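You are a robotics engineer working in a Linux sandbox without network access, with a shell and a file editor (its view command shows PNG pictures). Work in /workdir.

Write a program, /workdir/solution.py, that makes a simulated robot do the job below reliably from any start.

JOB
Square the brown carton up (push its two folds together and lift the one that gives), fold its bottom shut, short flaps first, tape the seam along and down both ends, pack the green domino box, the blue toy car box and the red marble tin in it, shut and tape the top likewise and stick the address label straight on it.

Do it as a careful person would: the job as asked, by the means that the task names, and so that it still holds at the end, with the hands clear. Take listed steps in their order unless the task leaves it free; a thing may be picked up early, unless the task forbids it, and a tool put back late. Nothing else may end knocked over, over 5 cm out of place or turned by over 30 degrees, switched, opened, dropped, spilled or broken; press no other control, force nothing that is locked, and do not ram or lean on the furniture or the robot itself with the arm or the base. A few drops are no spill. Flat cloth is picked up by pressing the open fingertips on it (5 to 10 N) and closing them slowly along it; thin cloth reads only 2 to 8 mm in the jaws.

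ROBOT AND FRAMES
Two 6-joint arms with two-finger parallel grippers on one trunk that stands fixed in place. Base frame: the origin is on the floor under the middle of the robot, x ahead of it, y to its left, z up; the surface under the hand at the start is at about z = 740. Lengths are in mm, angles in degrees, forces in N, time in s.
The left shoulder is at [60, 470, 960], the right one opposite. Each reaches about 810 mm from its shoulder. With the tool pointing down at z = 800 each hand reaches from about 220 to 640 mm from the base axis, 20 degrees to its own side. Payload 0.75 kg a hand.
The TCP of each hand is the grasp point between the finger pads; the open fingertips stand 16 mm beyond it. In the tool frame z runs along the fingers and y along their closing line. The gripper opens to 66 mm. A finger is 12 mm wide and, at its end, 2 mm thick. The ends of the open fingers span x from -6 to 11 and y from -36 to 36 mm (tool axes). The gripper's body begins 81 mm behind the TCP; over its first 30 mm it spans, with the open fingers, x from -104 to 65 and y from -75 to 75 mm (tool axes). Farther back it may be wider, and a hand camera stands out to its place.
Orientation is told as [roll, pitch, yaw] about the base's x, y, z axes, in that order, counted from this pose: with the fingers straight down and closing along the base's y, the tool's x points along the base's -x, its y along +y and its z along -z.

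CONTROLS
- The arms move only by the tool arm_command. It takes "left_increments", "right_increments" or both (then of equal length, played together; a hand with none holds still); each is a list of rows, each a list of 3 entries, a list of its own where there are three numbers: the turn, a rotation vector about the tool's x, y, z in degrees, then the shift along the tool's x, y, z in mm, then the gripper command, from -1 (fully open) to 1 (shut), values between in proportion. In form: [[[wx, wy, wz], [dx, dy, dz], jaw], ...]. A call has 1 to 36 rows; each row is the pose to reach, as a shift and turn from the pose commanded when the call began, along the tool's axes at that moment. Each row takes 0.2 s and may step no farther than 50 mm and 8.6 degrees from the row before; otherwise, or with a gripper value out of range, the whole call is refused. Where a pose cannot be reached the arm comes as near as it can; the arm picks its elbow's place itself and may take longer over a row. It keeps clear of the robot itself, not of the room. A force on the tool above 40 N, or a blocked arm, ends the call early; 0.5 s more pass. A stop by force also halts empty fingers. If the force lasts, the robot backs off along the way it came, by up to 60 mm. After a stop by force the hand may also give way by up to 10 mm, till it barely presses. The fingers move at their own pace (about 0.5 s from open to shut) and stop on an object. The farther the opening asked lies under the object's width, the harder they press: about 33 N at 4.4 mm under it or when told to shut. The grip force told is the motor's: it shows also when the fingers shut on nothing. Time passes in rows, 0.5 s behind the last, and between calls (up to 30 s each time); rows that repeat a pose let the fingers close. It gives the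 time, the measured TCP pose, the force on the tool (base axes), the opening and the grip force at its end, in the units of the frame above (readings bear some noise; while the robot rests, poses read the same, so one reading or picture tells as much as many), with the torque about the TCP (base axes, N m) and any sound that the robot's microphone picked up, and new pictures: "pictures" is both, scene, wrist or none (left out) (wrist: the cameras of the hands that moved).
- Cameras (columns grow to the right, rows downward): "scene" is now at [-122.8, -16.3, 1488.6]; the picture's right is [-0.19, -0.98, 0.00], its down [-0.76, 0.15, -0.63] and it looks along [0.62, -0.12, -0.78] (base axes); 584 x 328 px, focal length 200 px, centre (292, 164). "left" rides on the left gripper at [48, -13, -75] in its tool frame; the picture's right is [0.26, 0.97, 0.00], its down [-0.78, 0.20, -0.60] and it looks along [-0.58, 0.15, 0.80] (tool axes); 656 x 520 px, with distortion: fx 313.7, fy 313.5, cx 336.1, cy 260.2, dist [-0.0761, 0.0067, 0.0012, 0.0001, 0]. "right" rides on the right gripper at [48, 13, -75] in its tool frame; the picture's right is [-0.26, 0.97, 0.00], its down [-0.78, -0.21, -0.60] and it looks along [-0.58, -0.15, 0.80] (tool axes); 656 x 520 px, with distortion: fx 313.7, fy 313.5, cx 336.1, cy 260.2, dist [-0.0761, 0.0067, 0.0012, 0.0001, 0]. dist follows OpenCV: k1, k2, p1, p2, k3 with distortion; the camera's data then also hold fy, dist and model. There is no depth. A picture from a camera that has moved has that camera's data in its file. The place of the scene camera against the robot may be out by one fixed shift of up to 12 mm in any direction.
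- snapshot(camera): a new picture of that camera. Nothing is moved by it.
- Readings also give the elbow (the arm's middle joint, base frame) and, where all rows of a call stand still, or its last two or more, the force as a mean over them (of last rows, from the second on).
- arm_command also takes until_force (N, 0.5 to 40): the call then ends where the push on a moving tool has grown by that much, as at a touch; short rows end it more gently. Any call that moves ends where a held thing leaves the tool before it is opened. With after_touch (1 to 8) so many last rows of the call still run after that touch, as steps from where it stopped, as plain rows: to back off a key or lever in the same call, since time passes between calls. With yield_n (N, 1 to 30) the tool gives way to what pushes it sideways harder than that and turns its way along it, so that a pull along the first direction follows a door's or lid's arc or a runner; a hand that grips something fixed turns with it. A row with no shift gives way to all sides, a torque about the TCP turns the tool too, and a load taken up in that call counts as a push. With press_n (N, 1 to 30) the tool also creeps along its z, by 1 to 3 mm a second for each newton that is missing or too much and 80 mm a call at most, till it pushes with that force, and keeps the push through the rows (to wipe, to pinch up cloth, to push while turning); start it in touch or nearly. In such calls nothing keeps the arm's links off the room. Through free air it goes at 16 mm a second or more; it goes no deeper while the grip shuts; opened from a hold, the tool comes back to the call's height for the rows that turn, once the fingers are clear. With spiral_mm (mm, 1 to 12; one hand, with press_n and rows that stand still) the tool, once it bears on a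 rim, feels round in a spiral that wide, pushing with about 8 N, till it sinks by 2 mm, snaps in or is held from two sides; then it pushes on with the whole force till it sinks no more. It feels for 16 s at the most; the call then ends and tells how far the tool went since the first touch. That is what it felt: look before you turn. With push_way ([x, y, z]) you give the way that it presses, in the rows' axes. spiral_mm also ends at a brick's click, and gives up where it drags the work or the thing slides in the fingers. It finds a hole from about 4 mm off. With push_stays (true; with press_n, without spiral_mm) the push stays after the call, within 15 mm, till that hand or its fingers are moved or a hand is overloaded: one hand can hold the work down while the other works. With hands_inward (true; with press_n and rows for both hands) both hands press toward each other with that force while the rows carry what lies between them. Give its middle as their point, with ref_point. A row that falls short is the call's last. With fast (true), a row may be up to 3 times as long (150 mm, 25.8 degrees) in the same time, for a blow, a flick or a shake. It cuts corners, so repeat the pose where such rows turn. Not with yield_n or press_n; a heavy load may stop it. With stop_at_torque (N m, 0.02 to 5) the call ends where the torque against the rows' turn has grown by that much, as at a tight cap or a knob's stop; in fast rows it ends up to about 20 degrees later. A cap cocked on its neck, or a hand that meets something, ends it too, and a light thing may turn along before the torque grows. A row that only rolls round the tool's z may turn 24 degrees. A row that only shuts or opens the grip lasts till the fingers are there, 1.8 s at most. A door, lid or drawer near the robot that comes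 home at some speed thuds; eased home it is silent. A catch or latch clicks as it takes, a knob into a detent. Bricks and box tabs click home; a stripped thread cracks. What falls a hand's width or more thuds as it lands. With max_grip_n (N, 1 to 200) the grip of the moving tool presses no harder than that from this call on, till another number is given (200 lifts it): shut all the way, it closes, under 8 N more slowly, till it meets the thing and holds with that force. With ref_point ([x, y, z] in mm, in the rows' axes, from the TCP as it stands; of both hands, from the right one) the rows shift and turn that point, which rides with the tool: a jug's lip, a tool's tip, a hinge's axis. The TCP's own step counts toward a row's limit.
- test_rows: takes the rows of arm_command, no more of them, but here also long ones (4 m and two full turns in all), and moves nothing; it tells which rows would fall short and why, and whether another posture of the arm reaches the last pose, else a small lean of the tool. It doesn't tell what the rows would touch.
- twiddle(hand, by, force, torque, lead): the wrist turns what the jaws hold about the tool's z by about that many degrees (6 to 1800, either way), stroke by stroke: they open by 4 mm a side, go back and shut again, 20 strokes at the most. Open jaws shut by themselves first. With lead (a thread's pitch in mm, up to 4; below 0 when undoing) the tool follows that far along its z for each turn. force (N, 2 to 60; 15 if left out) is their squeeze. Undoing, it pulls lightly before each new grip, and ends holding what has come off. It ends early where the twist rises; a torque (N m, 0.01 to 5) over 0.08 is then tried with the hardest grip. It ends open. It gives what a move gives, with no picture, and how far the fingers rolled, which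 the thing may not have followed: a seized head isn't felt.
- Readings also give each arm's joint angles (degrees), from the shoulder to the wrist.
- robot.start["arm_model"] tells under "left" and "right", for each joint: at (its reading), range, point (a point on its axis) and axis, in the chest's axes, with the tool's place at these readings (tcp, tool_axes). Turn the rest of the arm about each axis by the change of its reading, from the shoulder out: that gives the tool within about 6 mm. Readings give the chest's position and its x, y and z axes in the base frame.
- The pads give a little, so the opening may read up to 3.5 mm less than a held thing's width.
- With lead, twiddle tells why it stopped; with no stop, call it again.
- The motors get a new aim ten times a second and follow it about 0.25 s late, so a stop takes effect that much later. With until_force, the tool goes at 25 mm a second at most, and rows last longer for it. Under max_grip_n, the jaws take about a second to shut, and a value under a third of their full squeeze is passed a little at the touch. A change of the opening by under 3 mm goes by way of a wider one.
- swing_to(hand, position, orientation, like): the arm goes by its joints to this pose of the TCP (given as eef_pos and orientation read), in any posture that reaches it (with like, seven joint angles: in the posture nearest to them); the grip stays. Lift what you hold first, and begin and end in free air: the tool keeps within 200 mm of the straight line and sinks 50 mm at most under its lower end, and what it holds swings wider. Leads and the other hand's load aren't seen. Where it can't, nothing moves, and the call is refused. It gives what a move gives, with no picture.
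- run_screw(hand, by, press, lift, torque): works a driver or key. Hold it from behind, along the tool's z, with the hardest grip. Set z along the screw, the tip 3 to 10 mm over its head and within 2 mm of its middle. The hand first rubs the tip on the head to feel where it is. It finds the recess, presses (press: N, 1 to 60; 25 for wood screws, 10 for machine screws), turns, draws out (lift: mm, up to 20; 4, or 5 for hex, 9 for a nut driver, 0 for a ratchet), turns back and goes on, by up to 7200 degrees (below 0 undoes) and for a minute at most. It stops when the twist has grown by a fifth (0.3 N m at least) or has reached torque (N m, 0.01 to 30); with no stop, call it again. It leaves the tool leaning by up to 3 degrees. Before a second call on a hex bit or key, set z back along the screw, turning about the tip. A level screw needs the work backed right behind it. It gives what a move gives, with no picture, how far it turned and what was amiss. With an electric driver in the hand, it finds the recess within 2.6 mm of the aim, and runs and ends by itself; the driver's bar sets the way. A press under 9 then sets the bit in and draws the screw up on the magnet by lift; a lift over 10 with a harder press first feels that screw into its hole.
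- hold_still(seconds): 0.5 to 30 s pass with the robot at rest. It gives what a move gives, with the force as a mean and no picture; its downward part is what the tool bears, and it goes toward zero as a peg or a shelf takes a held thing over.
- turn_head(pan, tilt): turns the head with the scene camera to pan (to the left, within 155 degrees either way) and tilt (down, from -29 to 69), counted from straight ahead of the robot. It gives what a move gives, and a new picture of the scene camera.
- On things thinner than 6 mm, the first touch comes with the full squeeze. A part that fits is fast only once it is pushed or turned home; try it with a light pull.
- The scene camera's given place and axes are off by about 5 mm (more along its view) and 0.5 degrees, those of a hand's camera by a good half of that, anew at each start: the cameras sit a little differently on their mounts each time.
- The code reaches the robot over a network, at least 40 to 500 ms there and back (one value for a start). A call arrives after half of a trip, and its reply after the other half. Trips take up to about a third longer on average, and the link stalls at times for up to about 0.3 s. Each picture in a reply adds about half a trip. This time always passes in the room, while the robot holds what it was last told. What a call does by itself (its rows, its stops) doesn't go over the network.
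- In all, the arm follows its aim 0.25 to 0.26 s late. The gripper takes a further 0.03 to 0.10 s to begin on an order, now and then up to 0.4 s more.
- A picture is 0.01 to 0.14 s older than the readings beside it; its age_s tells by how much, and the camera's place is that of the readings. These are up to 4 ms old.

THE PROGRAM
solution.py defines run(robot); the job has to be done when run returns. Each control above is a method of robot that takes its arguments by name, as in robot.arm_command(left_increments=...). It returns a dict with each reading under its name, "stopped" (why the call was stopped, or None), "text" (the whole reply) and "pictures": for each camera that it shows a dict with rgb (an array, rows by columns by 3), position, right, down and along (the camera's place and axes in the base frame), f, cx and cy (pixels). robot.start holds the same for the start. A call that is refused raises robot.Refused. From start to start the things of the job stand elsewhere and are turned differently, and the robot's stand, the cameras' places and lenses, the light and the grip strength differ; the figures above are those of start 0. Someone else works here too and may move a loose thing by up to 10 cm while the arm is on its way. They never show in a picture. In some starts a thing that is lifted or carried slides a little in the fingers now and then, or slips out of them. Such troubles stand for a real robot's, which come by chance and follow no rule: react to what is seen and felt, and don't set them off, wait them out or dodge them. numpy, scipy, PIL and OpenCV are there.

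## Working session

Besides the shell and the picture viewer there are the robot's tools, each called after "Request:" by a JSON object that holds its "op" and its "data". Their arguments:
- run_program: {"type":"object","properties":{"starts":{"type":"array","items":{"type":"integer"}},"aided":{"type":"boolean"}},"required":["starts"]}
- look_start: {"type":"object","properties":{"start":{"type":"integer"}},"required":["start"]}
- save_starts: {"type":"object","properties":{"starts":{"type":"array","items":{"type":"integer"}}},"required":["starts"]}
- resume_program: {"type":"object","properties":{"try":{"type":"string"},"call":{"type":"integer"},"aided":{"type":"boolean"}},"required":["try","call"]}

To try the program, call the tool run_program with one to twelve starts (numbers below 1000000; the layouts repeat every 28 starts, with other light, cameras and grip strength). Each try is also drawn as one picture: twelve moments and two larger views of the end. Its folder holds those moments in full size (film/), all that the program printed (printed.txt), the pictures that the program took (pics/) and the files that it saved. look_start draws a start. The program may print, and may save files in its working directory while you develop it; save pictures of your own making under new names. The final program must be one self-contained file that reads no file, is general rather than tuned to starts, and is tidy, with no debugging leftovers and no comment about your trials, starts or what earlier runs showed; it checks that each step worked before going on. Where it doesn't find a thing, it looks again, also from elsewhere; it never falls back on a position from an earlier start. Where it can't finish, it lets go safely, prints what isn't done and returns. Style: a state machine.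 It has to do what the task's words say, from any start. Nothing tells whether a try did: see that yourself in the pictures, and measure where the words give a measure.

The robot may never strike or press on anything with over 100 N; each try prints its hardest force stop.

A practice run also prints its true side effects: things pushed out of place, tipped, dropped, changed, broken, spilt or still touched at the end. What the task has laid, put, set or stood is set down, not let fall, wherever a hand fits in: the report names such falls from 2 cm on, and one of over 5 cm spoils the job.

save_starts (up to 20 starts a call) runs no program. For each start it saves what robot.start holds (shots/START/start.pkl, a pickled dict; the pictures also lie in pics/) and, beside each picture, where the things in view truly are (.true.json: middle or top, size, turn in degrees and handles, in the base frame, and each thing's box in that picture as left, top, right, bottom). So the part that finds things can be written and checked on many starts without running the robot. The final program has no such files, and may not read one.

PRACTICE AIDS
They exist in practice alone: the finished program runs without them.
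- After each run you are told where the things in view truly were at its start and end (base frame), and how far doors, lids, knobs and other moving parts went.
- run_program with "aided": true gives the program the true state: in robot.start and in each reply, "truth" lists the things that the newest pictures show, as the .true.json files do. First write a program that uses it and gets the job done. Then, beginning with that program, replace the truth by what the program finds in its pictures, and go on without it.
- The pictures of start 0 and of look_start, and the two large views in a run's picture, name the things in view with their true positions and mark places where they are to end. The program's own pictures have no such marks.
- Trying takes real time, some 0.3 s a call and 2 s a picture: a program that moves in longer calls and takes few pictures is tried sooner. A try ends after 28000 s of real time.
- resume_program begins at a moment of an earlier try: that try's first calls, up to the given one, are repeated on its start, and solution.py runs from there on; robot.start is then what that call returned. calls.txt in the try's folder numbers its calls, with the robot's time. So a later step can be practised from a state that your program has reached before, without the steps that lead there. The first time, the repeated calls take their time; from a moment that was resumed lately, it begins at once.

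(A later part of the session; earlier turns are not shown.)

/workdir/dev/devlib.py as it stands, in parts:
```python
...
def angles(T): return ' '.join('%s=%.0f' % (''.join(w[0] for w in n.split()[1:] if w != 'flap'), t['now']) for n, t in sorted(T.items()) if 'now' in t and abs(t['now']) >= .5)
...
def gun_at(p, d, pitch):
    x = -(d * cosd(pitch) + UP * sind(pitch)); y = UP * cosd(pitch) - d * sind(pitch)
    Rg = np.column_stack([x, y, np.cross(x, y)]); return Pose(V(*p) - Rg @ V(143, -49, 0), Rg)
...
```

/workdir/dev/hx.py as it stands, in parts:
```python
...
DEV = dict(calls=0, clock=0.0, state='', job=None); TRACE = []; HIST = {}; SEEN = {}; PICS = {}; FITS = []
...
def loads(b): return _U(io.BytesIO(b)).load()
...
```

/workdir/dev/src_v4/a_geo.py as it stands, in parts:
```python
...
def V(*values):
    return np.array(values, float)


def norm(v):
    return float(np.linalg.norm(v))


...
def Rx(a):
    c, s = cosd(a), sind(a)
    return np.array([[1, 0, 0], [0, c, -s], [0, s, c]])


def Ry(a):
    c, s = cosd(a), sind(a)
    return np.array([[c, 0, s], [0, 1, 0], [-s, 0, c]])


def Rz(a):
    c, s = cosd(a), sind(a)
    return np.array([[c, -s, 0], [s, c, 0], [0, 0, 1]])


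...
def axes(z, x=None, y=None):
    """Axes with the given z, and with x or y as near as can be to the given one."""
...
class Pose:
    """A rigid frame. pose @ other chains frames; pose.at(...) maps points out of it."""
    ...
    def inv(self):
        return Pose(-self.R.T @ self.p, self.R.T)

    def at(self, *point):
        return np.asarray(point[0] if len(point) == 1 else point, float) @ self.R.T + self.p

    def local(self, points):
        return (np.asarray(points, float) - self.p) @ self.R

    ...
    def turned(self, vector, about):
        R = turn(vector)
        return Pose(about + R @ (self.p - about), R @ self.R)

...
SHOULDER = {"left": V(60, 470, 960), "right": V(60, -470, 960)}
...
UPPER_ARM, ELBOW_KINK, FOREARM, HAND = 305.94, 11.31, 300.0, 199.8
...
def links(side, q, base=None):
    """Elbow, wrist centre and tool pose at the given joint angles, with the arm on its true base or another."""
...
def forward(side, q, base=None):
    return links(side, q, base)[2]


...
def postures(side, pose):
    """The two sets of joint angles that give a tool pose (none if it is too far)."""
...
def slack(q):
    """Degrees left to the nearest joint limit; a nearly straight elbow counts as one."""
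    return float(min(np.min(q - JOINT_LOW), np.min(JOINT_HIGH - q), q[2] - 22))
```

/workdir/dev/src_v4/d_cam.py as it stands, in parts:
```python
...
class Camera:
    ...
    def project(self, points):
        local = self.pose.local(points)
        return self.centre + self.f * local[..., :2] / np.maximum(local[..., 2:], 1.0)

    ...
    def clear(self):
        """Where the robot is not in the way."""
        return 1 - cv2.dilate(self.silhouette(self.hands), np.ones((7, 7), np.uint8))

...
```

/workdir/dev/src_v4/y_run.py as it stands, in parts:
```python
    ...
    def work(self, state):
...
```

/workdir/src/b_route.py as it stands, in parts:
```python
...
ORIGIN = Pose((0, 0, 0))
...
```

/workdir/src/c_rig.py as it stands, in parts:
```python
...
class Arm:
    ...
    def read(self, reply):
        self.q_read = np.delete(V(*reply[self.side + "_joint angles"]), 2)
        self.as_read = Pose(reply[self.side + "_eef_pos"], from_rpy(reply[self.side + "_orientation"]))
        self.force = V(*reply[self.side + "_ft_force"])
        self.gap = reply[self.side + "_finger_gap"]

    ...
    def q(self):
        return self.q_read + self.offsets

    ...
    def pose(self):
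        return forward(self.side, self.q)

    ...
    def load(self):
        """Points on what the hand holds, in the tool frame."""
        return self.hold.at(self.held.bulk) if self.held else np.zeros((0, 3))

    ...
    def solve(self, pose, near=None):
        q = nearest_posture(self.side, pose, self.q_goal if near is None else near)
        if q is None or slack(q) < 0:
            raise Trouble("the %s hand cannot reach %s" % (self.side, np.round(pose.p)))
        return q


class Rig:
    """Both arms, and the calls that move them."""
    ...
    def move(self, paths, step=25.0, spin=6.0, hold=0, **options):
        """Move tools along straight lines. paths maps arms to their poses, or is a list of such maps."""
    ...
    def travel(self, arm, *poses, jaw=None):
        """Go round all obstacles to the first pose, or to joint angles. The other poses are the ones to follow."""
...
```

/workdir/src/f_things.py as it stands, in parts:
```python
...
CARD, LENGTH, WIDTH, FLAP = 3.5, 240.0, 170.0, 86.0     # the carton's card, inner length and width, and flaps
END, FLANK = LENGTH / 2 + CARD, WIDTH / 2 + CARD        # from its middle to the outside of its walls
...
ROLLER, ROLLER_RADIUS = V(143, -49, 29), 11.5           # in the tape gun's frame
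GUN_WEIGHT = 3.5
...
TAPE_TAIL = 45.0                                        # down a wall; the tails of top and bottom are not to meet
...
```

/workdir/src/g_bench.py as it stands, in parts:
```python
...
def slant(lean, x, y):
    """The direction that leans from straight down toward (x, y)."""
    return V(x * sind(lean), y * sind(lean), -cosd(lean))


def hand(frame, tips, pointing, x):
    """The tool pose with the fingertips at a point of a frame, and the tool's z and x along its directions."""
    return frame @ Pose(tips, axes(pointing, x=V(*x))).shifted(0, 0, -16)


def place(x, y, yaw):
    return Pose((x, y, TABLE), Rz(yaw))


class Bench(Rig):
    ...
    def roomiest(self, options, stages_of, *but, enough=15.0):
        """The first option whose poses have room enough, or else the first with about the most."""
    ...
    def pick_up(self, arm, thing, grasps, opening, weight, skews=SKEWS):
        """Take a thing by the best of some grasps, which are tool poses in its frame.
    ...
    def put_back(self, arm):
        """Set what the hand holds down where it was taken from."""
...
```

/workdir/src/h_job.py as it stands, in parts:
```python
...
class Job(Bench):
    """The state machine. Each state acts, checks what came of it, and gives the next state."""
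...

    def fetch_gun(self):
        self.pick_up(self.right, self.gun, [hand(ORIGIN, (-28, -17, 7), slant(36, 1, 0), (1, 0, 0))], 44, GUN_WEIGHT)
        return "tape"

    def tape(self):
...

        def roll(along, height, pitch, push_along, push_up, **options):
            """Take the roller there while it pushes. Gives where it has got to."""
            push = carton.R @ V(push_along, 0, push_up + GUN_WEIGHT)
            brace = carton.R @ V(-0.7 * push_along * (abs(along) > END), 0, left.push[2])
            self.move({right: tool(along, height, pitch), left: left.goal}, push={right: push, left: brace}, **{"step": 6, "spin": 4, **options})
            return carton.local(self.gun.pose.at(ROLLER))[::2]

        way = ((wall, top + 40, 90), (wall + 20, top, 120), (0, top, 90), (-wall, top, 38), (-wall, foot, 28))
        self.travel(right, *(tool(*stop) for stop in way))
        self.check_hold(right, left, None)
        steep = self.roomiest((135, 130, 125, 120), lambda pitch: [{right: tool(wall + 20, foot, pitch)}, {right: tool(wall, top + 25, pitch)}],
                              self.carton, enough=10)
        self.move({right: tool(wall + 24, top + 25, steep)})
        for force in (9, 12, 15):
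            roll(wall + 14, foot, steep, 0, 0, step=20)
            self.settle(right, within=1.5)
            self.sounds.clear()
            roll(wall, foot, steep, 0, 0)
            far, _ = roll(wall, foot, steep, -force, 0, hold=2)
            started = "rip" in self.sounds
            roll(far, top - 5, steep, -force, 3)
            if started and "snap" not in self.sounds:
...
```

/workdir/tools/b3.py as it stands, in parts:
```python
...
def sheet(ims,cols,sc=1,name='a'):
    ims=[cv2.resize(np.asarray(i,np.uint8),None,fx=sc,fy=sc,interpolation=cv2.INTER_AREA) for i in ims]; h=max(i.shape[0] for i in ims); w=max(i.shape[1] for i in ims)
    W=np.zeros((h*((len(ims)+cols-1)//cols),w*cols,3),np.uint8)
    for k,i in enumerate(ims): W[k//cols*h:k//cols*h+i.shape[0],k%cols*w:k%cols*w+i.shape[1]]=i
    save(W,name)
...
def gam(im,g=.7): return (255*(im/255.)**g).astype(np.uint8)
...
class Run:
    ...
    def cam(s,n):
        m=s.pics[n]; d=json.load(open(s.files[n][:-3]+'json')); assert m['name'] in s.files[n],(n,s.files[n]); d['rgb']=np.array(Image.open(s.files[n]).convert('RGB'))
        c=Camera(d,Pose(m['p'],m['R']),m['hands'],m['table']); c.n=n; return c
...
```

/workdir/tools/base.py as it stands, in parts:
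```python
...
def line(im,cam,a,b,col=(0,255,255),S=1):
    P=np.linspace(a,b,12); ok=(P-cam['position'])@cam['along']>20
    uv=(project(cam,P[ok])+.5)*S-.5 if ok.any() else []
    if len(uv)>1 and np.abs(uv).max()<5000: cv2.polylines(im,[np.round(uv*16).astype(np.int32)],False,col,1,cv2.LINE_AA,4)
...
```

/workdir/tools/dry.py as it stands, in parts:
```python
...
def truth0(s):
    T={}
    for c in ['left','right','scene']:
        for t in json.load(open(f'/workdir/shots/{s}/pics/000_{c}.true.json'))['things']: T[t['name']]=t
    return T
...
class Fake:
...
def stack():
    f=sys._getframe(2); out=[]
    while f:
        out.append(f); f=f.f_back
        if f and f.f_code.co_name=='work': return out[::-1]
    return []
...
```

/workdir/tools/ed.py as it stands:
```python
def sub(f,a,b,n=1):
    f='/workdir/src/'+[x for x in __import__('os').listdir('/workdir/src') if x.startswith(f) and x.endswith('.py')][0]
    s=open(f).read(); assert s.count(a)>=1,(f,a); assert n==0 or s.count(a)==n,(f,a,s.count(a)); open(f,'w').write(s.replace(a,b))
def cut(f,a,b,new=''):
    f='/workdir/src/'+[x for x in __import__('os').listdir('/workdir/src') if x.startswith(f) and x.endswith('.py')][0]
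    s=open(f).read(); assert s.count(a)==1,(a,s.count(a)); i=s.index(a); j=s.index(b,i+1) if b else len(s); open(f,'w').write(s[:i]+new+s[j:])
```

View /workdir/view/a.png

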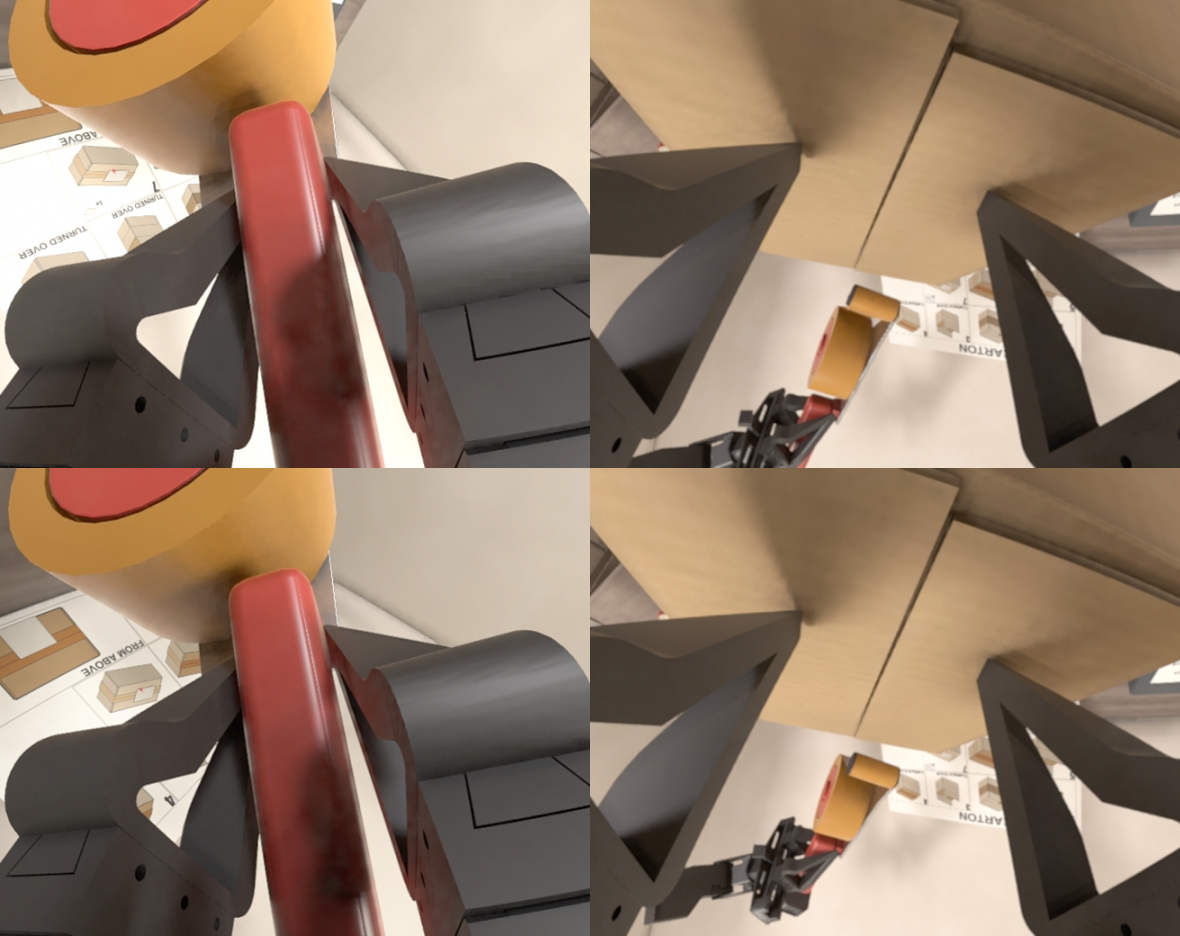

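```bash
cd /workdir && cat > /tmp/reach.py <<'E'
exec(open('tools/b3.py').read())
def tool(carton,hold,along,height,pitch): return carton @ Pose((along, 0, height), Ry(pitch) @ Rx(90)) @ Pose(-ROLLER) @ hold.inv()
for flip in (1,-1):
 for lean in (28,33,38,47):
  hold=hand(ORIGIN,(-28,-17,7),slant(lean,1,0),(flip,0,0)).inv()
  for x in (385,425):
   for crease in (187,103):
    c=place(x,-55,-35); top=crease+1.75; wall=END+11.5; foot=top-45
    way=[(wall,top+40,90),(wall+20,foot,135),(wall+20,foot,120),(wall,top+25,135),(wall,top+25,120),(80,top+12,100),(0,top+12,90),(-END,top+12,60),(-wall,top,38),(-wall,top-14,26),(-wall,foot,28),(-wall-34,top+60,55)]
    out=[]
    for w in way:
        P=tool(c,hold,*w); d=norm(P.at(0,0,-HAND)-SHOULDER['right']); q=postures('right',P)
        out.append('%d:%s'%(d,'%d/%d/%d'%tuple(q[0][3:]) if q else '-'))
    print(flip,lean,x,crease,' '.join(out))
E
python3 /tmp/reach.py
```

```text
1 28 385 187 495:42/38/-50 543:75/64/-51 518:71/55/-59 545:72/65/-42 529:65/57/-48 471:53/36/-53 442:23/21/-26 472:-65/44/46 495:-79/59/44 502:-86/66/42 494:-87/64/48 523:-62/57/35
1 28 385 103 452:61/28/-72 535:81/62/-62 502:79/52/-74 526:78/62/-55 501:74/53/-63 434:74/29/-77 400:64/9/-68 437:-81/40/66 474:-87/58/59 492:-91/65/55 488:-92/64/60 485:-72/51/52
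1 28 425 187 525:42/42/-49 582:71/68/-41 556:67/59/-52 583:68/69/-33 565:61/61/-41 502:52/40/-51 466:30/24/-34 477:-63/40/42 493:-80/55/43 498:-88/61/43 490:-90/60/49 524:-60/52/32
1 28 425 103 485:57/32/-69 575:76/65/-52 541:74/55/-66 566:74/65/-47 539:69/55/-57 467:69/33/-73 426:63/13/-68 443:-81/35/64 472:-90/54/59 488:-94/62/56 484:-96/61/61 486:-72/46/50
1 33 385 187 511:34/44/-42 560:69/69/-44 534:63/60/-52 563:67/71/-36 546:58/63/-41 488:44/42/-43 459:16/29/-19 490:-58/50/38 513:-74/64/38 520:-81/70/37 512:-82/69/43 542:-57/63/29
1 33 385 103 467:47/32/-58 550:74/66/-55 516:71/55/-66 543:72/66/-49 517:66/56/-56 449:60/32/-63 415:32/14/-36 454:-70/43/57 491:-80/62/52 509:-85/69/49 505:-86/67/54 503:-65/56/45
1 33 425 187 541:34/48/-41 599:66/75/-31 572:60/64/-45 601:63/77/-23 582:56/68/-34 518:43/45/-43 483:21/31/-25 495:-55/46/34 511:-74/60/37 516:-83/66/37 508:-84/64/43 542:-55/59/26
1 33 425 103 499:45/36/-56 590:69/70/-44 555:66/58/-58 582:68/70/-39 555:62/60/-49 482:57/36/-60 441:37/18/-43 459:-70/39/53 489:-82/57/52 504:-88/65/50 500:-89/64/55 503:-64/52/43
1 38 385 187 528:27/51/-35 577:64/75/-38 551:57/65/-45 581:63/78/-29 564:53/70/-35 505:37/48/-36 477:11/37/-15 508:-52/56/33 531:-69/70/33 539:-77/75/32 530:-77/73/38 560:-53/71/24
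1 38 385 103 483:36/37/-47 566:68/70/-49 531:63/59/-58 560:66/71/-43 534:59/61/-49 465:48/37/-52 432:19/22/-23 471:-62/48/48 509:-74/66/47 527:-80/73/44 522:-80/71/49 521:-59/61/39
1 38 425 187 557:27/56/-35 616:- 588:54/71/-37 619:- 600:51/78/-26 535:37/52/-36 500:16/39/-20 513:-50/52/28 529:-69/66/32 534:-78/71/32 526:-78/69/37 560:-51/67/21
1 38 425 103 515:35/41/-47 606:- 570:59/63/-50 599:63/78/-30 571:56/66/-42 497:46/41/-50 458:24/25/-30 476:-60/44/45 506:-75/62/46 522:-82/69/44 517:-82/67/49 521:-58/57/36
1 47 385 187 559:19/65/-27 609:- 582:48/77/-35 614:- 596:46/85/-24 537:28/61/-28 510:7/51/-10 542:-44/69/24 565:-63/81/24 572:-71/86/23 564:-70/83/29 594:-48/86/15
1 47 385 103 513:23/49/-35 596:59/82/-36 559:52/68/-47 591:58/83/-31 564:49/72/-38 495:33/47/-38 464:9/36/-14 503:-50/58/37 541:-65/75/37 560:-72/82/35 554:-72/80/39 554:-51/73/30
1 47 425 187 588:19/72/-27 647:- 619:- 651:- 631:- 567:28/66/-27 533:10/54/-15 546:-42/66/20 562:-62/77/23 567:-72/81/23 559:-71/79/28 594:-46/83/12
1 47 425 103 544:23/54/-35 635:- 598:49/77/-37 630:- 601:47/82/-29 528:33/52/-37 489:13/39/-19 508:-49/55/33 539:-66/71/36 555:-74/78/35 549:-73/76/39 554:-50/69/27
-1 28 385 187 495:42/38/129 543:75/64/128 518:71/55/120 545:72/65/137 529:65/57/131 471:53/36/126 442:23/21/153 472:-65/44/-133 495:-79/59/-135 502:-86/66/-137 494:-87/64/-131 523:-62/57/-144
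-1 28 385 103 452:61/28/107 535:81/62/117 502:79/52/105 526:78/62/124 501:74/53/116 434:74/29/102 400:64/9/111 437:-81/40/-113 474:-87/58/-120 492:-91/65/-124 488:-92/64/-119 485:-72/51/-127
-1 28 425 187 525:42/42/130 582:71/68/138 556:67/59/127 583:68/69/146 565:61/61/138 502:52/40/128 466:30/24/145 477:-63/40/-137 493:-80/55/-136 498:-88/61/-136 490:-90/60/-130 524:-60/52/-147
-1 28 425 103 485:57/32/110 575:76/65/127 541:74/55/113 566:74/65/132 539:69/55/122 467:69/33/106 426:63/13/111 443:-81/35/-115 472:-90/54/-120 488:-94/62/-123 484:-96/61/-118 486:-72/46/-129
-1 33 385 187 511:34/44/137 560:69/69/135 534:63/60/127 563:67/71/143 546:58/63/138 488:44/42/136 459:16/29/160 490:-58/50/-141 513:-74/64/-141 520:-81/70/-142 512:-82/69/-136 542:-57/63/-150
-1 33 385 103 467:47/32/121 550:74/66/124 516:71/55/113 543:72/66/130 517:66/56/123 449:60/32/116 415:32/14/143 454:-70/43/-122 491:-80/62/-127 509:-85/69/-130 505:-86/67/-125 503:-65/56/-134
-1 33 425 187 541:34/48/138 599:66/75/148 572:60/64/134 601:63/77/156 582:56/68/145 518:43/45/136 483:21/31/154 495:-55/46/-145 511:-74/60/-142 516:-83/66/-142 508:-84/64/-136 542:-55/59/-153
-1 33 425 103 499:45/36/123 590:69/70/135 555:66/58/121 582:68/70/140 555:62/60/130 482:57/36/119 441:37/18/136 459:-70/39/-126 489:-82/57/-127 504:-88/65/-129 500:-89/64/-124 503:-64/52/-136
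-1 38 385 187 528:27/51/144 577:64/75/141 551:57/65/134 581:63/78/150 564:53/70/144 505:37/48/143 477:11/37/164 508:-52/56/-146 531:-69/70/-146 539:-77/75/-147 530:-77/73/-141 560:-53/71/-155
-1 38 385 103 483:36/37/132 566:68/70/130 531:63/59/121 560:66/71/136 534:59/61/130 465:48/37/127 432:19/22/156 471:-62/48/-131 509:-74/66/-132 527:-80/73/-135 522:-80/71/-130 521:-59/61/-140
-1 38 425 187 557:27/56/144 616:- 588:54/71/142 619:- 600:51/78/153 535:37/52/143 500:16/39/159 513:-50/52/-151 529:-69/66/-147 534:-78/71/-147 526:-78/69/-142 560:-51/67/-158
-1 38 425 103 515:35/41/132 606:- 570:59/63/129 599:63/78/149 571:56/66/137 497:46/41/129 458:24/25/149 476:-60/44/-134 506:-75/62/-133 522:-82/69/-135 517:-82/67/-130 521:-58/57/-143
-1 47 385 187 559:19/65/152 609:- 582:48/77/144 614:- 596:46/85/155 537:28/61/151 510:7/51/169 542:-44/69/-155 565:-63/81/-155 572:-71/86/-156 564:-70/83/-150 594:-48/86/-164
-1 47 385 103 513:23/49/144 596:59/82/143 559:52/68/132 591:58/83/148 564:49/72/141 495:33/47/141 464:9/36/165 503:-50/58/-142 541:-65/75/-142 560:-72/82/-144 554:-72/80/-140 554:-51/73/-149
-1 47 425 187 588:19/72/152 647:- 619:- 651:- 631:- 567:28/66/152 533:10/54/164 546:-42/66/-159 562:-62/77/-156 567:-72/81/-156 559:-71/79/-151 594:-46/83/-167
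-1 47 425 103 544:23/54/144 635:- 598:49/77/142 630:- 601:47/82/150 528:33/52/142 489:13/39/160 508:-49/55/-146 539:-66/71/-143 555:-74/78/-144 549:-73/76/-140 554:-50/69/-152
```

```bash
cd /workdir && python3 -c "
exec(open('tools/b3.py').read())
R=Run('076/25')
print([(n,p['name'],p['where'][:30]) for n,p in R.pics.items()][:12])
f=[f for f in R.fits if f['n']==295][0]; t=loads(f['after']); c=R.cam(295)
# rectify at z=2 and z=30
out=[]
for z in (2,54):
    xs,ys=np.meshgrid(np.arange(-160,200,.4),np.arange(90,-110,-.4))
    P=t.pose.at(np.stack([xs,ys,0*xs+z],-1).reshape(-1,3)); uv=c.project(P).reshape(*xs.shape,2).astype(np.float32)
    im=cv2.remap(gam(c.rgb),uv[...,0],uv[...,1],cv2.INTER_CUBIC)
    for x in range(-150,200,50): cv2.line(im,(int((x+160)/.4),0),(int((x+160)/.4),8),(0,255,255),1); cv2.putText(im,str(x),(int((x+160)/.4),20),0,.4,(0,255,255))
    for y in range(-100,90,50): cv2.line(im,(0,int((90-y)/.4)),(8,int((90-y)/.4)),(0,255,255),1); cv2.putText(im,str(y),(10,int((90-y)/.4)),0,.4,(0,255,255))
    out.append(im)
print(t.pose.local(c.pose.p))
R=Run('075/25'); ims=[gam(R.cam(n).rgb) for n in (191,195,199,203)]
ims=[cv2.resize(np.array(Image.open('runs/075_start25/pics/%d_left.png'%n).convert('RGB'))[280:480,230:400],None,fx=2.6,fy=2.5,interpolation=cv2.INTER_CUBIC) for n in (191,195,199,203)]
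sheet([out[0],np.hstack(ims[:2]),out[1],np.hstack(ims[2:])],2,.8)
"
```

```text
[(291, 'left', 'inspect:1353 look_at_carton'), (292, 'right', 'inspect:1353 look_at_carton'), (293, 'scene', 'inspect:1353 look_at_carton'), (295, 'right', 'hold_shut:1672 locate>view'), (297, 'scene', 'hold_shut:1673 fold_long>appro'), (305, 'right', 'hold_shut:1680 view'), (307, 'right', 'fetch_gun:1688 pick_up>locate'), (310, 'right', 'fetch_gun:1688 pick_up'), (462, 'left', 'inspect:1353 look_at_carton'), (463, 'right', 'inspect:1353 look_at_carton'), (464, 'scene', 'inspect:1353 look_at_carton'), (466, 'right', 'hold_shut:1672 locate>view')]
[-82.  -1. 269.]Traceback (most recent call last):
  File "<string>", line 16, in <module>
    R=Run('075/25'); ims=[gam(R.cam(n).rgb) for n in (191,195,199,203)]
                              ~~~~~^^^
  File "<string>", line 29, in cam
KeyError: 191
```

View /workdir/view/a.png

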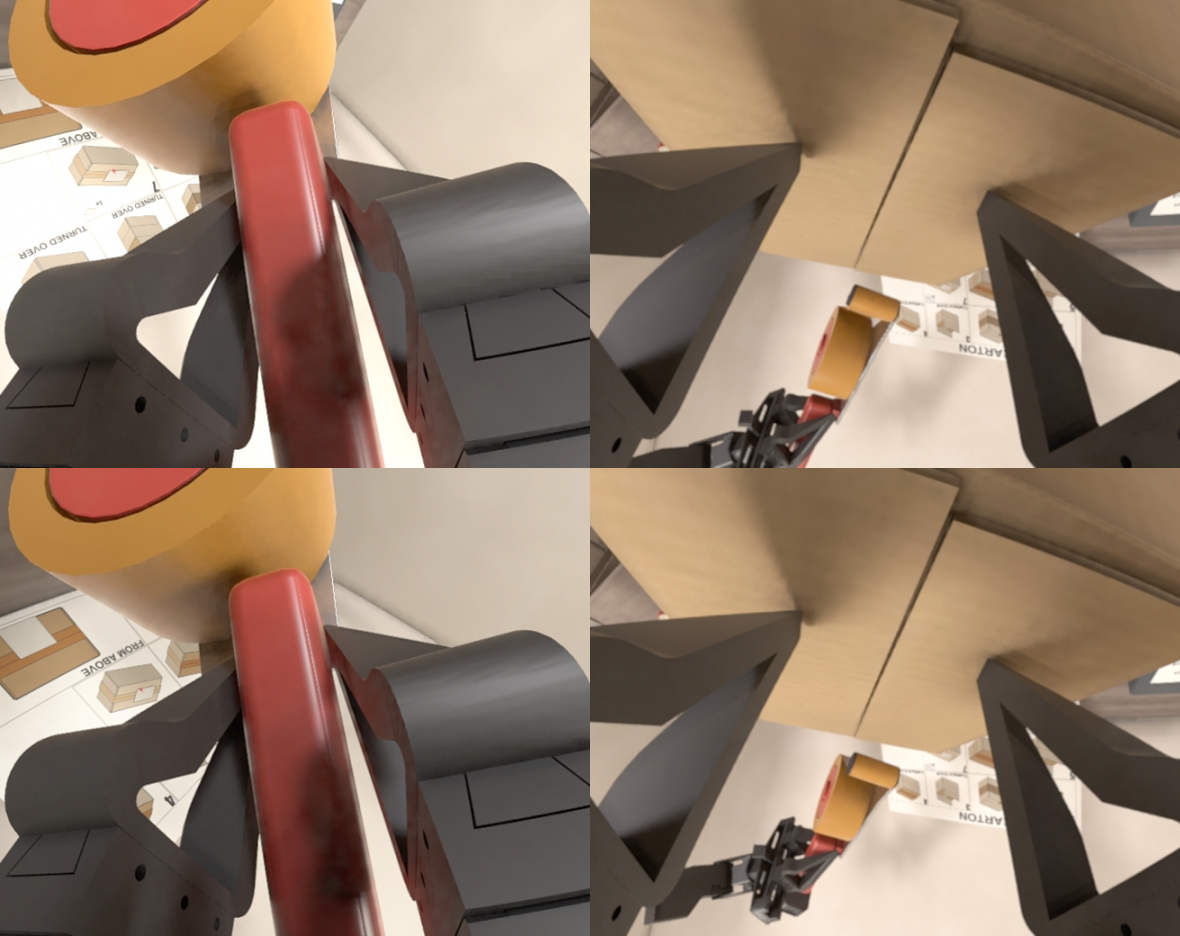

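```bash
cd /workdir && python3 -c "
exec(open('tools/b3.py').read())
R=Run('076/25')
f=[f for f in R.fits if f['n']==295][0]; t=loads(f['after']); c=R.cam(295)
out=[]
for z in (2,54):
    xs,ys=np.meshgrid(np.arange(-60,200,.4),np.arange(80,-100,-.4))
    P=t.pose.at(np.stack([xs,ys,0*xs+z],-1).reshape(-1,3)); uv=c.project(P).reshape(*xs.shape,2).astype(np.float32)
    im=cv2.remap(gam(c.rgb),uv[...,0],uv[...,1],cv2.INTER_CUBIC)
    for x in range(-50,200,50): cv2.line(im,(int((x+60)/.4),0),(int((x+60)/.4),8),(0,255,255),1); cv2.putText(im,str(x),(int((x+60)/.4),20),0,.4,(0,255,255))
    for y in range(-50,90,50): cv2.line(im,(0,int((80-y)/.4)),(8,int((80-y)/.4)),(0,255,255),1); cv2.putText(im,str(y),(10,int((80-y)/.4)),0,.4,(0,255,255))
    out.append(im)
ims=[cv2.resize(np.array(Image.open('runs/075_start25/pics/%d_left.png'%n).convert('RGB'))[290:470,235:365],None,fx=2.5,fy=2.5,interpolation=cv2.INTER_CUBIC) for n in (191,195,199,203)]
sheet([out[0],np.hstack(ims[:2]),out[1],np.hstack(ims[2:])],2,.9)
"
```

```text
(no output)
```

View /workdir/view/a.png

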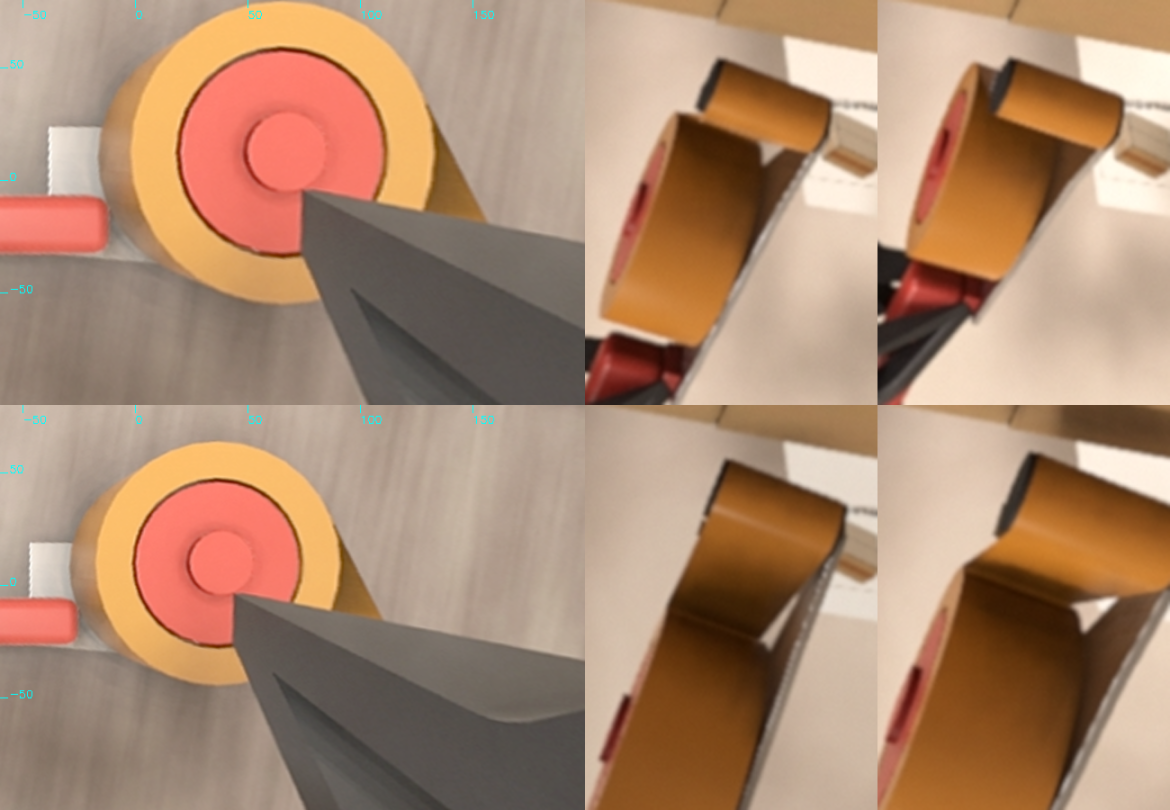

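```bash
cd /workdir && cat > /tmp/reach.py <<'E'
exec(open('tools/b3.py').read())
def tool(carton,hold,along,height,pitch,across=0): return carton @ Pose((along, across, height), Ry(pitch) @ Rx(90)) @ Pose(-ROLLER) @ hold.inv()
g=lambda lean:hand(ORIGIN,(-28,-17,7),slant(lean,1,0),(1,0,0))
fl=-FLANK-29
for x in (385,425):
   for crease in (187,103):
    c=place(x,-55,-35)
    for along,pitch in ((50,90),(80,105),(90,115)):
     out=[]
     for lean,ac in ((42,fl-45),(32,fl),(32,fl-20)):
        P=tool(c,g(lean).inv(),along,crease-30,pitch,ac); d=norm(P.at(0,0,-HAND)-SHOULDER['right']); q=postures('right',P)
        out.append('%d:%s'%(d,q[0].round().astype(int)))
     print(x,crease,along,pitch,*out)
for s in range(28):
    T={}
    for c in ['left','right','scene']:
        for t in json.load(open(f'/workdir/shots/{s}/pics/000_{c}.true.json'))['things']: T[t['name']]=t
    t=T.get('red tape gun')
    if t:
        G=place(*t['centre'][:2],t['yaw']); print(s,np.round(t['centre'][:2]),t['yaw'],*[postures('right',G@g(l))[0][3:5].round().astype(int) for l in (36,42,45)],end=' | ' if s%2==0 else '\n')
E
python3 /tmp/reach.py
```

```text
385 187 50 90 355:[ 29 -20 119  31  40 -43] 350:[ 31 -14 121  49  27 -59] 336:[ 29 -18 124  51  29 -61]
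385 187 80 105 392:[ 11  -7 111  51  56 -59] 385:[ 14  -3 112  65  46 -70] 372:[ 12  -6 115  66  48 -72]
385 187 90 115 416:[  4   2 105  56  66 -61] 407:[  8   5 107  69  56 -69] 395:[  5   3 110  69  58 -71]
385 103 50 90 302:[ 29 -14 131  48  26 -63] 304:[  31   -7  131   88   20 -102] 288:[  29  -11  134   88   22 -102]
385 103 80 105 349:[ 11  -1 121  61  47 -77] 348:[ 14   4 121  82  42 -93] 334:[ 12   2 124  81  43 -94]
385 103 90 115 381:[  4   9 113  63  58 -76] 377:[  8  13 114  80  52 -88] 365:[  5  11 117  80  54 -89]
425 187 50 90 381:[ 25 -13 113  34  41 -48] 378:[ 27  -8 114  53  30 -64] 364:[ 25 -11 117  54  31 -67]
425 187 80 105 424:[  9   0 102  50  58 -59] 418:[ 13   4 104  64  48 -69] 406:[ 11   1 107  65  50 -71]
425 187 90 115 451:[  3  10  95  55  67 -59] 443:[  7  12  97  68  58 -67] 431:[  5  10 100  68  59 -69]
425 103 50 90 332:[ 25  -8 125  51  29 -68] 336:[  27   -1  124   84   23 -100] 320:[  25   -4  128   85   25 -101]
425 103 80 105 385:[  9   6 112  60  49 -75] 384:[ 13  11 112  78  43 -89] 371:[ 11   8 116  79  45 -91]
425 103 90 115 418:[  3  16 104  62  60 -73] 416:[  7  19 105  77  53 -83] 403:[  5  17 108  77  55 -85]
0 [ 549. -453.] -7.0 [-147   11] [-160   21] [-162   26] | 7 [ 521. -446.] -10.0 [-141   15] [-152   25] [-155   31]
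8 [ 419. -516.] 10.0 [135  27] [140  37] [141  43] | 19 [ 574. -437.] 27.0 [82 20] [104  24] [112  27]
24 [ 509. -516.] -8.0 [180  15] [180  26] [180  31] | 
```

```bash
cd /workdir && cat tools/ed.py && python3 - <<'E'
exec(open('tools/ed.py').read())
cut('h','    def fetch_gun(self):','        def roll(along','''    def gun_at(self, along, height, pitch, across=0):
        """The right tool's pose that has the gun's roller at that place by the carton, square to the nearest wall."""
        skew = Rz(-self.carton.angles[0] * (abs(along) > END))
        roller = Pose((along, across, height), skew @ Ry(pitch) @ Rx(90))
        return self.carton.pose @ roller @ Pose(-ROLLER) @ self.right.hold.inv()

    def fetch_gun(self):
        """Pick the gun up. Its weight turns it in the fingers, so set its angle with its side plate against the carton."""
        right = self.right

        def by_wall(away, rise=0):
            return self.gun_at(80, self.crease - 30 + rise, 105, -FLANK - ROLLER[2] - away)

        self.pick_up(right, self.gun, [hand(ORIGIN, (-28, -17, 7), slant(42, 1, 0), (1, 0, 0))], 44, GUN_WEIGHT)
        self.travel(right, by_wall(50), by_wall(0))
        right.hold = right.hold.turned(-10 * right.hold.R[:, 1], ORIGIN.p)
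        self.move({right: by_wall(0)}, step=10, spin=3)
        self.move({right: [by_wall(25), by_wall(25, 70)]})
        return "tape"

    def tape(self):
        """Roll tape up the far wall, along the seam and down the near wall, and cut it by pitching the gun."""
        left, right, carton, tool = self.left, self.right, self.carton.pose, self.gun_at
        top, wall = self.crease + CARD / 2, END + ROLLER_RADIUS
        foot = top - TAPE_TAIL

''')
sub('h','''        steep = self.roomiest((135, 130, 125, 120), lambda pitch: [{right: tool(wall + 20, foot, pitch)}, {right: tool(wall, top + 25, pitch)}],
                              self.carton, enough=10)
        self.move({right: tool(wall + 24, top + 25, steep)})
''','''        steep = self.roomiest((135, 130, 125, 120), lambda pitch: [{right: tool(wall + 20, foot, pitch)}, {right: tool(wall, top + 25, pitch)}],
                              self.carton, enough=10)
        self.move({right: [tool(wall + 24, top + 15, 105), tool(wall + 20, foot + 20, steep - 5)]})
''')
E
sed -n '/def fetch_gun/,/def hold_aside/p' src/h_job.py | head -50; cat > /tmp/d.sh <<'E'
sed -i 's/^Job.check_hold=check_hold/Job.check_hold=check_hold/' tools/dry.py
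E
time python3 tools/dry.py 0 7 8 19 24 25 1 3
```

```text
def sub(f,a,b,n=1):
    f='/workdir/src/'+[x for x in __import__('os').listdir('/workdir/src') if x.startswith(f) and x.endswith('.py')][0]
    s=open(f).read(); assert s.count(a)>=1,(f,a); assert n==0 or s.count(a)==n,(f,a,s.count(a)); open(f,'w').write(s.replace(a,b))
def cut(f,a,b,new=''):
    f='/workdir/src/'+[x for x in __import__('os').listdir('/workdir/src') if x.startswith(f) and x.endswith('.py')][0]
    s=open(f).read(); assert s.count(a)==1,(a,s.count(a)); i=s.index(a); j=s.index(b,i+1) if b else len(s); open(f,'w').write(s[:i]+new+s[j:])
    def fetch_gun(self):
        """Pick the gun up. Its weight turns it in the fingers, so set its angle with its side plate against the carton."""
        right = self.right

        def by_wall(away, rise=0):
            return self.gun_at(80, self.crease - 30 + rise, 105, -FLANK - ROLLER[2] - away)

        self.pick_up(right, self.gun, [hand(ORIGIN, (-28, -17, 7), slant(42, 1, 0), (1, 0, 0))], 44, GUN_WEIGHT)
        self.travel(right, by_wall(50), by_wall(0))
        right.hold = right.hold.turned(-10 * right.hold.R[:, 1], ORIGIN.p)
        self.move({right: by_wall(0)}, step=10, spin=3)
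        self.move({right: [by_wall(25), by_wall(25, 70)]})
        return "tape"

    def tape(self):
        """Roll tape up the far wall, along the seam and down the near wall, and cut it by pitching the gun."""
        left, right, carton, tool = self.left, self.right, self.carton.pose, self.gun_at
        top, wall = self.crease + CARD / 2, END + ROLLER_RADIUS
        foot = top - TAPE_TAIL

        def roll(along, height, pitch, push_along, push_up, **options):
            """Take the roller there while it pushes. Gives where it has got to."""
            push = carton.R @ V(push_along, 0, push_up + GUN_WEIGHT)
            brace = carton.R @ V(-0.7 * push_along * (abs(along) > END), 0, left.push[2])
            self.move({right: tool(along, height, pitch), left: left.goal}, push={right: push, left: brace}, **{"step": 6, "spin": 4, **options})
            return carton.local(self.gun.pose.at(ROLLER))[::2]

        way = ((wall, top + 40, 90), (wall + 20, top, 120), (0, top, 90), (-wall, top, 38), (-wall, foot, 28))
        self.travel(right, *(tool(*stop) for stop in way))
        self.check_hold(right, left, None)
        steep = self.roomiest((135, 130, 125, 120), lambda pitch: [{right: tool(wall + 20, foot, pitch)}, {right: tool(wall, top + 25, pitch)}],
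                              self.carton, enough=10)
        self.move({right: [tool(wall + 24, top + 15, 105), tool(wall + 20, foot + 20, steep - 5)]})
        for force in (9, 12, 15):
            roll(wall + 14, foot, steep, 0, 0, step=20)
            self.settle(right, within=1.5)
            self.sounds.clear()
            roll(wall, foot, steep, 0, 0)
            far, _ = roll(wall, foot, steep, -force, 0, hold=2)
            started = "rip" in self.sounds
            roll(far, top - 5, steep, -force, 3)
            if started and "snap" not in self.sounds:
                break
            roll(wall + 14, top - 5, steep, 0, 0)
        else:
            raise Trouble("the tape does not take")
        for extra in (2, 7, 12, 17):
            if roll(far - 3, top + ROLLER_RADIUS + extra, steep, -6, 3)[1] > top + ROLLER_RADIUS - 4:
                break
        roll(END - 14, top + ROLLER_RADIUS + 1, 120, -3, -7)
7 calls 309 rows 3238 pics 85 time 1096 cpu 28
19 calls 313 rows 3309 pics 85 time 1114 cpu 20
25 calls 315 rows 3374 pics 85 time 1128 cpu 23
1 calls 317 rows 3345 pics 85 time 1124 cpu 25
0 calls 312 rows 3302 pics 85 time 1111 cpu 26
8 calls 313 rows 3297 pics 85 time 1111 cpu 22
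24 calls 314 rows 3331 pics 85 time 1119 cpu 31
3 calls 313 rows 3279 pics 85 time 1108 cpu 23
fetch_gun r card 8@0 10@19 (2) | self.pick_up(right, self.gun, [hand(ORIGIN, (-28, -17, 7), s
tape r arms 17@25 17@7 17@0 17@19 17@1 17@3 (8) | roll(-50, height, 85, -3, -10)
tape l arms 17@25 17@7 17@0 17@19 17@1 17@3 (8) | roll(-50, height, 85, -3, -10)
pack^3 l slack 2@0 (1) | self.travel(arm, lowered(215), lowered(150), lowered(0))
fetch_gun^ r card 6@0 8@19 (2) | self.pick_up(right, self.gun, [hand(ORIGIN, (-28, -17, 7), s
tape^ r arms 17@0 17@24 17@19 17@25 17@8 17@7 (8) | roll(-50, height, 85, -3, -10)
tape^ l arms 17@0 17@24 17@19 17@25 17@8 17@7 (8) | roll(-50, height, 85, -3, -10)
tape^ r card 9@0 (1) | self.put_back(right)
loosen l label 2@8 8@19 (2) | hands = self.lift_fold(FLAT, 32, (7, 9.5, 5, 13, 7)[self.att
fetch_gun r stand 3@8 (1) | self.pick_up(right, self.gun, [hand(ORIGIN, (-28, -17, 7), s
tape r stand 3@8 (1) | self.put_back(right)
turn_over l label 0@8 0@24 (2) | self.carry(hands, [(start, 40), (start + 30 * UP, 34)] + rol
fetch_gun^ r stand 5@8 (1) | self.pick_up(right, self.gun, [hand(ORIGIN, (-28, -17, 7), s
tape^ r stand 5@8 (1) | self.put_back(right)
square l label 1@19 (1) | hands = self.lift_fold(start, 88, 20, 20)
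square l slack 1@1 1@19 1@25 (3) | hands = self.lift_fold(start, 88, 20, 20)
pack^3 l label 2@19 4@25 (2) | self.pick_up(arm, thing, grasps, 66, 1.5, range(0, 180, 20) 
loosen r tape gun 2@24 (1) | hands = self.lift_fold(FLAT, 32, (7, 9.5, 5, 13, 7)[self.att
square r tape gun 7@24 (1) | hands = self.lift_fold(start, 88, 20, 20)
pack^2 l slack 1@24 (1) | self.pick_up(arm, thing, grasps, 66, 1.5, range(0, 180, 20) 
pack^2 l stand 3@24 (1) | self.pick_up(arm, thing, grasps, 66, 1.5, range(0, 180, 20) 
loosen l domino box 1@1 1@3 (2) | hands = self.lift_fold(FLAT, 32, (7, 9.5, 5, 13, 7)[self.att
square l domino box 5@3 (1) | hands = self.lift_fold(start, 88, 20, 20)
real	1m43.761s
user	3m15.374s
sys	0m3.261s
```

```bash
cd /workdir && python3 - <<'E'
exec(open('tools/ed.py').read())
sub('h','''        def by_wall(away, rise=0):
            return self.gun_at(80, self.crease - 30 + rise, 105, -FLANK - ROLLER[2] - away)

        self.pick_up(right, self.gun, [hand(ORIGIN, (-28, -17, 7), slant(42, 1, 0), (1, 0, 0))], 44, GUN_WEIGHT)
        self.travel(right, by_wall(50), by_wall(0))
        right.hold = right.hold.turned(-10 * right.hold.R[:, 1], ORIGIN.p)
''','''        def grasp(lean):
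            return Pose((-38, -17, 19), axes(slant(lean, 1, 0), x=V(1, 0, 0)))

        def by_wall(away, rise=0):
            return self.gun_at(80, self.crease - 30 + rise, 105, -FLANK - ROLLER[2] - away)

        self.pick_up(right, self.gun, [grasp(42), grasp(36)], 44, GUN_WEIGHT)
        self.travel(right, by_wall(55), by_wall(0))
        right.hold = grasp(32).inv()
''')
E
cat > /tmp/sl.py <<'E'
import sys; sys.argv=['x']; __name__='m'
exec(open('/workdir/tools/dry.py').read())
_s=Rig.send
def send(self,rows,o):
    for a,r in rows.items():
        w=min(r,key=lambda x:slack(x.q))
        if slack(w.q)<4: st=stack(); print(CUR['s'],[f.f_code.co_name for f in st][:3],st[1].f_lineno,a.side,w.q,norm(links(a.side,w.q)[1]-SHOULDER[a.side]).__round__(),forward(a.side,w.q).p)
    return _s(self,rows,o)
Rig.send=send; Job.stand_up=lambda s:'done'
for s in (1,19,25,27,14):
    CUR.clear(); CUR.update(s=s,T=truth0(s)); r=Fake(s); job=CUR['job']=Job(r); job.work('calibrate')
E
python3 /tmp/sl.py
```

```text
1 ['square', 'lift_fold', 'move'] 1458 left [ 39.  69.  45.  56.  45. -85.] 580 [505. -48. 765.]
1 ['square', 'press', 'run'] 603 left [ 39.  69.  45.  56.  45. -85.] 580 [505. -48. 765.]
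1 ['square', 'move', 'run'] 530 left [ 39.  66.  49.  57.  45. -87.] 574 [505. -41. 771.]
19 ['square', 'lift_fold', 'move'] 1458 left [ 39.  69.  45.  56.  45. -85.] 580 [505. -48. 765.]
19 ['square', 'press', 'run'] 603 left [ 39.  69.  45.  56.  45. -85.] 580 [505. -48. 765.]
19 ['square', 'move', 'run'] 530 left [ 39.  66.  49.  57.  45. -87.] 574 [505. -41. 771.]
25 ['square', 'lift_fold', 'move'] 1458 left [ 39.  69.  45.  56.  45. -85.] 580 [505. -48. 765.]
25 ['square', 'press', 'run'] 603 left [ 39.  69.  45.  56.  45. -85.] 580 [505. -48. 765.]
25 ['square', 'move', 'run'] 530 left [ 39.  66.  49.  57.  45. -87.] 574 [505. -41. 771.]
27 ['loosen', 'lift_fold', 'move'] 1458 left [ 43.  66.  40.  12.  60. -53.] 587 [502.  12. 755.]
27 ['square', 'lift_fold', 'move'] 1458 left [ 44.  66.  39.  12.  62. -52.] 588 [488.   5. 755.]
27 ['square', 'lift_fold', 'move'] 1458 left [ 43.  66.  40.  25.  56. -60.] 587 [487. -28. 765.]
27 ['square', 'lift_fold', 'move'] 1458 left [ 41.  67.  48.  58.  45. -87.] 575 [486. -57. 765.]
27 ['square', 'press', 'run'] 603 left [ 41.  67.  48.  58.  45. -87.] 575 [486. -57. 765.]
14 ['square', 'lift_fold', 'move'] 1458 left [ 40.  69.  45.  57.  48. -87.] 580 [490. -53. 765.]
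14 ['square', 'press', 'run'] 603 left [ 40.  69.  45.  57.  48. -87.] 580 [490. -53. 765.]
14 ['square', 'move', 'run'] 530 left [ 39.  66.  48.  58.  48. -89.] 574 [490. -46. 771.]
```

```bash
cd /workdir && python3 - <<'E'
exec(open('tools/ed.py').read())
sub('c','if q is None or slack(q) < 0:','if q is None or slack(q) < -2:')
E
cat dev/xp.py; cat > dev/x45.py <<'E'

RECOVERS = 0
_tape = Job.tape
def tape(self):
    if DEV.get('again'): return _tape(self)
    DEV['again'] = 1; self.put_back(self.right); return 'fetch_gun'
Job.tape = tape
def patch(job):
    new = Job(job.robot); job.gun.shape, job.gun.unseen = new.gun.shape, new.gun.unseen
E
tools/mk stop=turn_over x=x45.py 070/25:155
```

```text
def patch(job):
    new = {p.thing.name: p for p in Job(job.robot).to_pack}
    job.to_pack = [new[p[0].name]._replace(thing=p[0], arm=p[1]) for p in job.to_pack]
070_start25 155
built 02:33:02
```

Request:
{"op": "resume_program", "data": {"try": "070_start25", "call": 155, "aided": true}}

```text
start 25: the program ran to its end; ended at 633 s after 127 calls; force stops 0; side effects: carton back bottom is still touched; carton front bottom is still touched; pc gun is still touched; picture: runs/077_start25/film.png
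truly, at the start (base frame, mm): green domino box middle [492.0, 203.0, 758.0], turned 16.0 degrees; brown carton inside top [460.0, -45.0, 828.0], turned -90.0 degrees; blue toy car box middle [572.0, 318.0, 760.0], turned 139.0 degrees; red marble tin middle [410.0, -420.0, 766.0], turned -90.0 degrees; address label middle [623.0, 190.0, 815.0], turned -90.0 degrees; brown carton back bottom flap middle [411.0, -215.0, 752.0], turned to 0.0 degrees (shut 90.0, open 0.0); brown carton front bottom flap middle [411.0, -45.0, 742.0], turned to 0.0 degrees (shut 90.0, open 0.0); brown carton left bottom flap middle [415.0, -10.0, 749.0], turned to 0.0 degrees (shut 90.0, open 0.0); brown carton back wall middle [505.0, -215.0, 752.0], turned to 178.0 degrees (shut 90.0, open 0.0); brown carton left wall middle [505.0, -10.0, 749.0], turned to 2.0 degrees (shut 90.0, open 0.0); brown carton back top flap middle [599.0, -215.0, 752.0], turned to 0.0 degrees (shut 90.0, open 0.0); brown carton front top flap middle [599.0, -45.0, 742.0], turned to 0.0 degrees (shut 90.0, open 0.0); brown carton left top flap middle [595.0, -10.0, 749.0], turned to 0.0 degrees (shut 90.0, open 0.0)
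truly, at the end (base frame, mm): brown carton middle [351.0, -117.0, 876.0], turned -41.0 degrees; green domino box middle [492.0, 203.0, 758.0], turned 16.0 degrees; brown carton inside top [409.0, -52.0, 921.0], turned -41.0 degrees; blue toy car box middle [572.0, 318.0, 760.0], turned 139.0 degrees; red marble tin middle [410.0, -420.0, 766.0], turned -90.0 degrees; address label middle [623.0, 190.0, 815.0], turned -90.0 degrees; brown carton left bottom flap middle [351.0, -3.0, 923.0], turned to 90.5 degrees (shut 90.0, open 0.0); red tape gun middle [617.0, -242.0, 978.0], turned 128.0 degrees; brown carton front bottom flap middle [380.0, -85.0, 927.0], turned to 90.3 degrees (shut 90.0, open 0.0); brown carton back bottom flap middle [442.0, -24.0, 927.0], turned to 90.3 degrees (shut 90.0, open 0.0); brown carton left wall middle [320.0, 27.0, 876.0], turned to 87.8 degrees (shut 90.0, open 0.0); brown carton back wall middle [471.0, 9.0, 876.0], turned to 92.1 degrees (shut 90.0, open 0.0); brown carton left top flap middle [320.0, 27.0, 786.0], turned to 0.0 degrees (shut 90.0, open 0.0); brown carton front top flap middle [353.0, -116.0, 783.0], turned to 2.3 degrees (shut 90.0, open 0.0); leaflet middle [904.0, -130.0, 873.0], turned -90.0 degrees; label feeder middle [656.0, 190.0, 777.0], turned -90.0 degrees
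truly, parts that move: brown carton back bottom flap turns from 90 (shut) to 0 (open) degrees: 0 at the start, 0 to 90.4 on the way, 90.3 at the end; brown carton front bottom flap turns from 90 (shut) to 0 (open) degrees: 0 at the start, 0 to 90.3 on the way, 90.3 at the end; brown carton left bottom flap turns from 90 (shut) to 0 (open) degrees: 0 at the start, 0 to 91.9 on the way, 90.5 at the end; brown carton back wall turns from 90 (shut) to 0 (open) degrees: 178 at the start, 92.1 to 178 on the way, 92.1 at the end; brown carton left wall turns from 90 (shut) to 0 (open) degrees: 2 at the start, 2 to 87.9 on the way, 87.8 at the end; brown carton back top flap turns from 90 (shut) to 0 (open) degrees: 0 at the start, -2.9 to 1.1 on the way, -1.4 at the end; brown carton front top flap turns from 90 (shut) to 0 (open) degrees: 0 at the start, 0 to 4.7 on the way, 2.3 at the end; brown carton left top flap turns from 90 (shut) to 0 (open) degrees: 0 at the start, 0 to 0 on the way, 0 at the end
```

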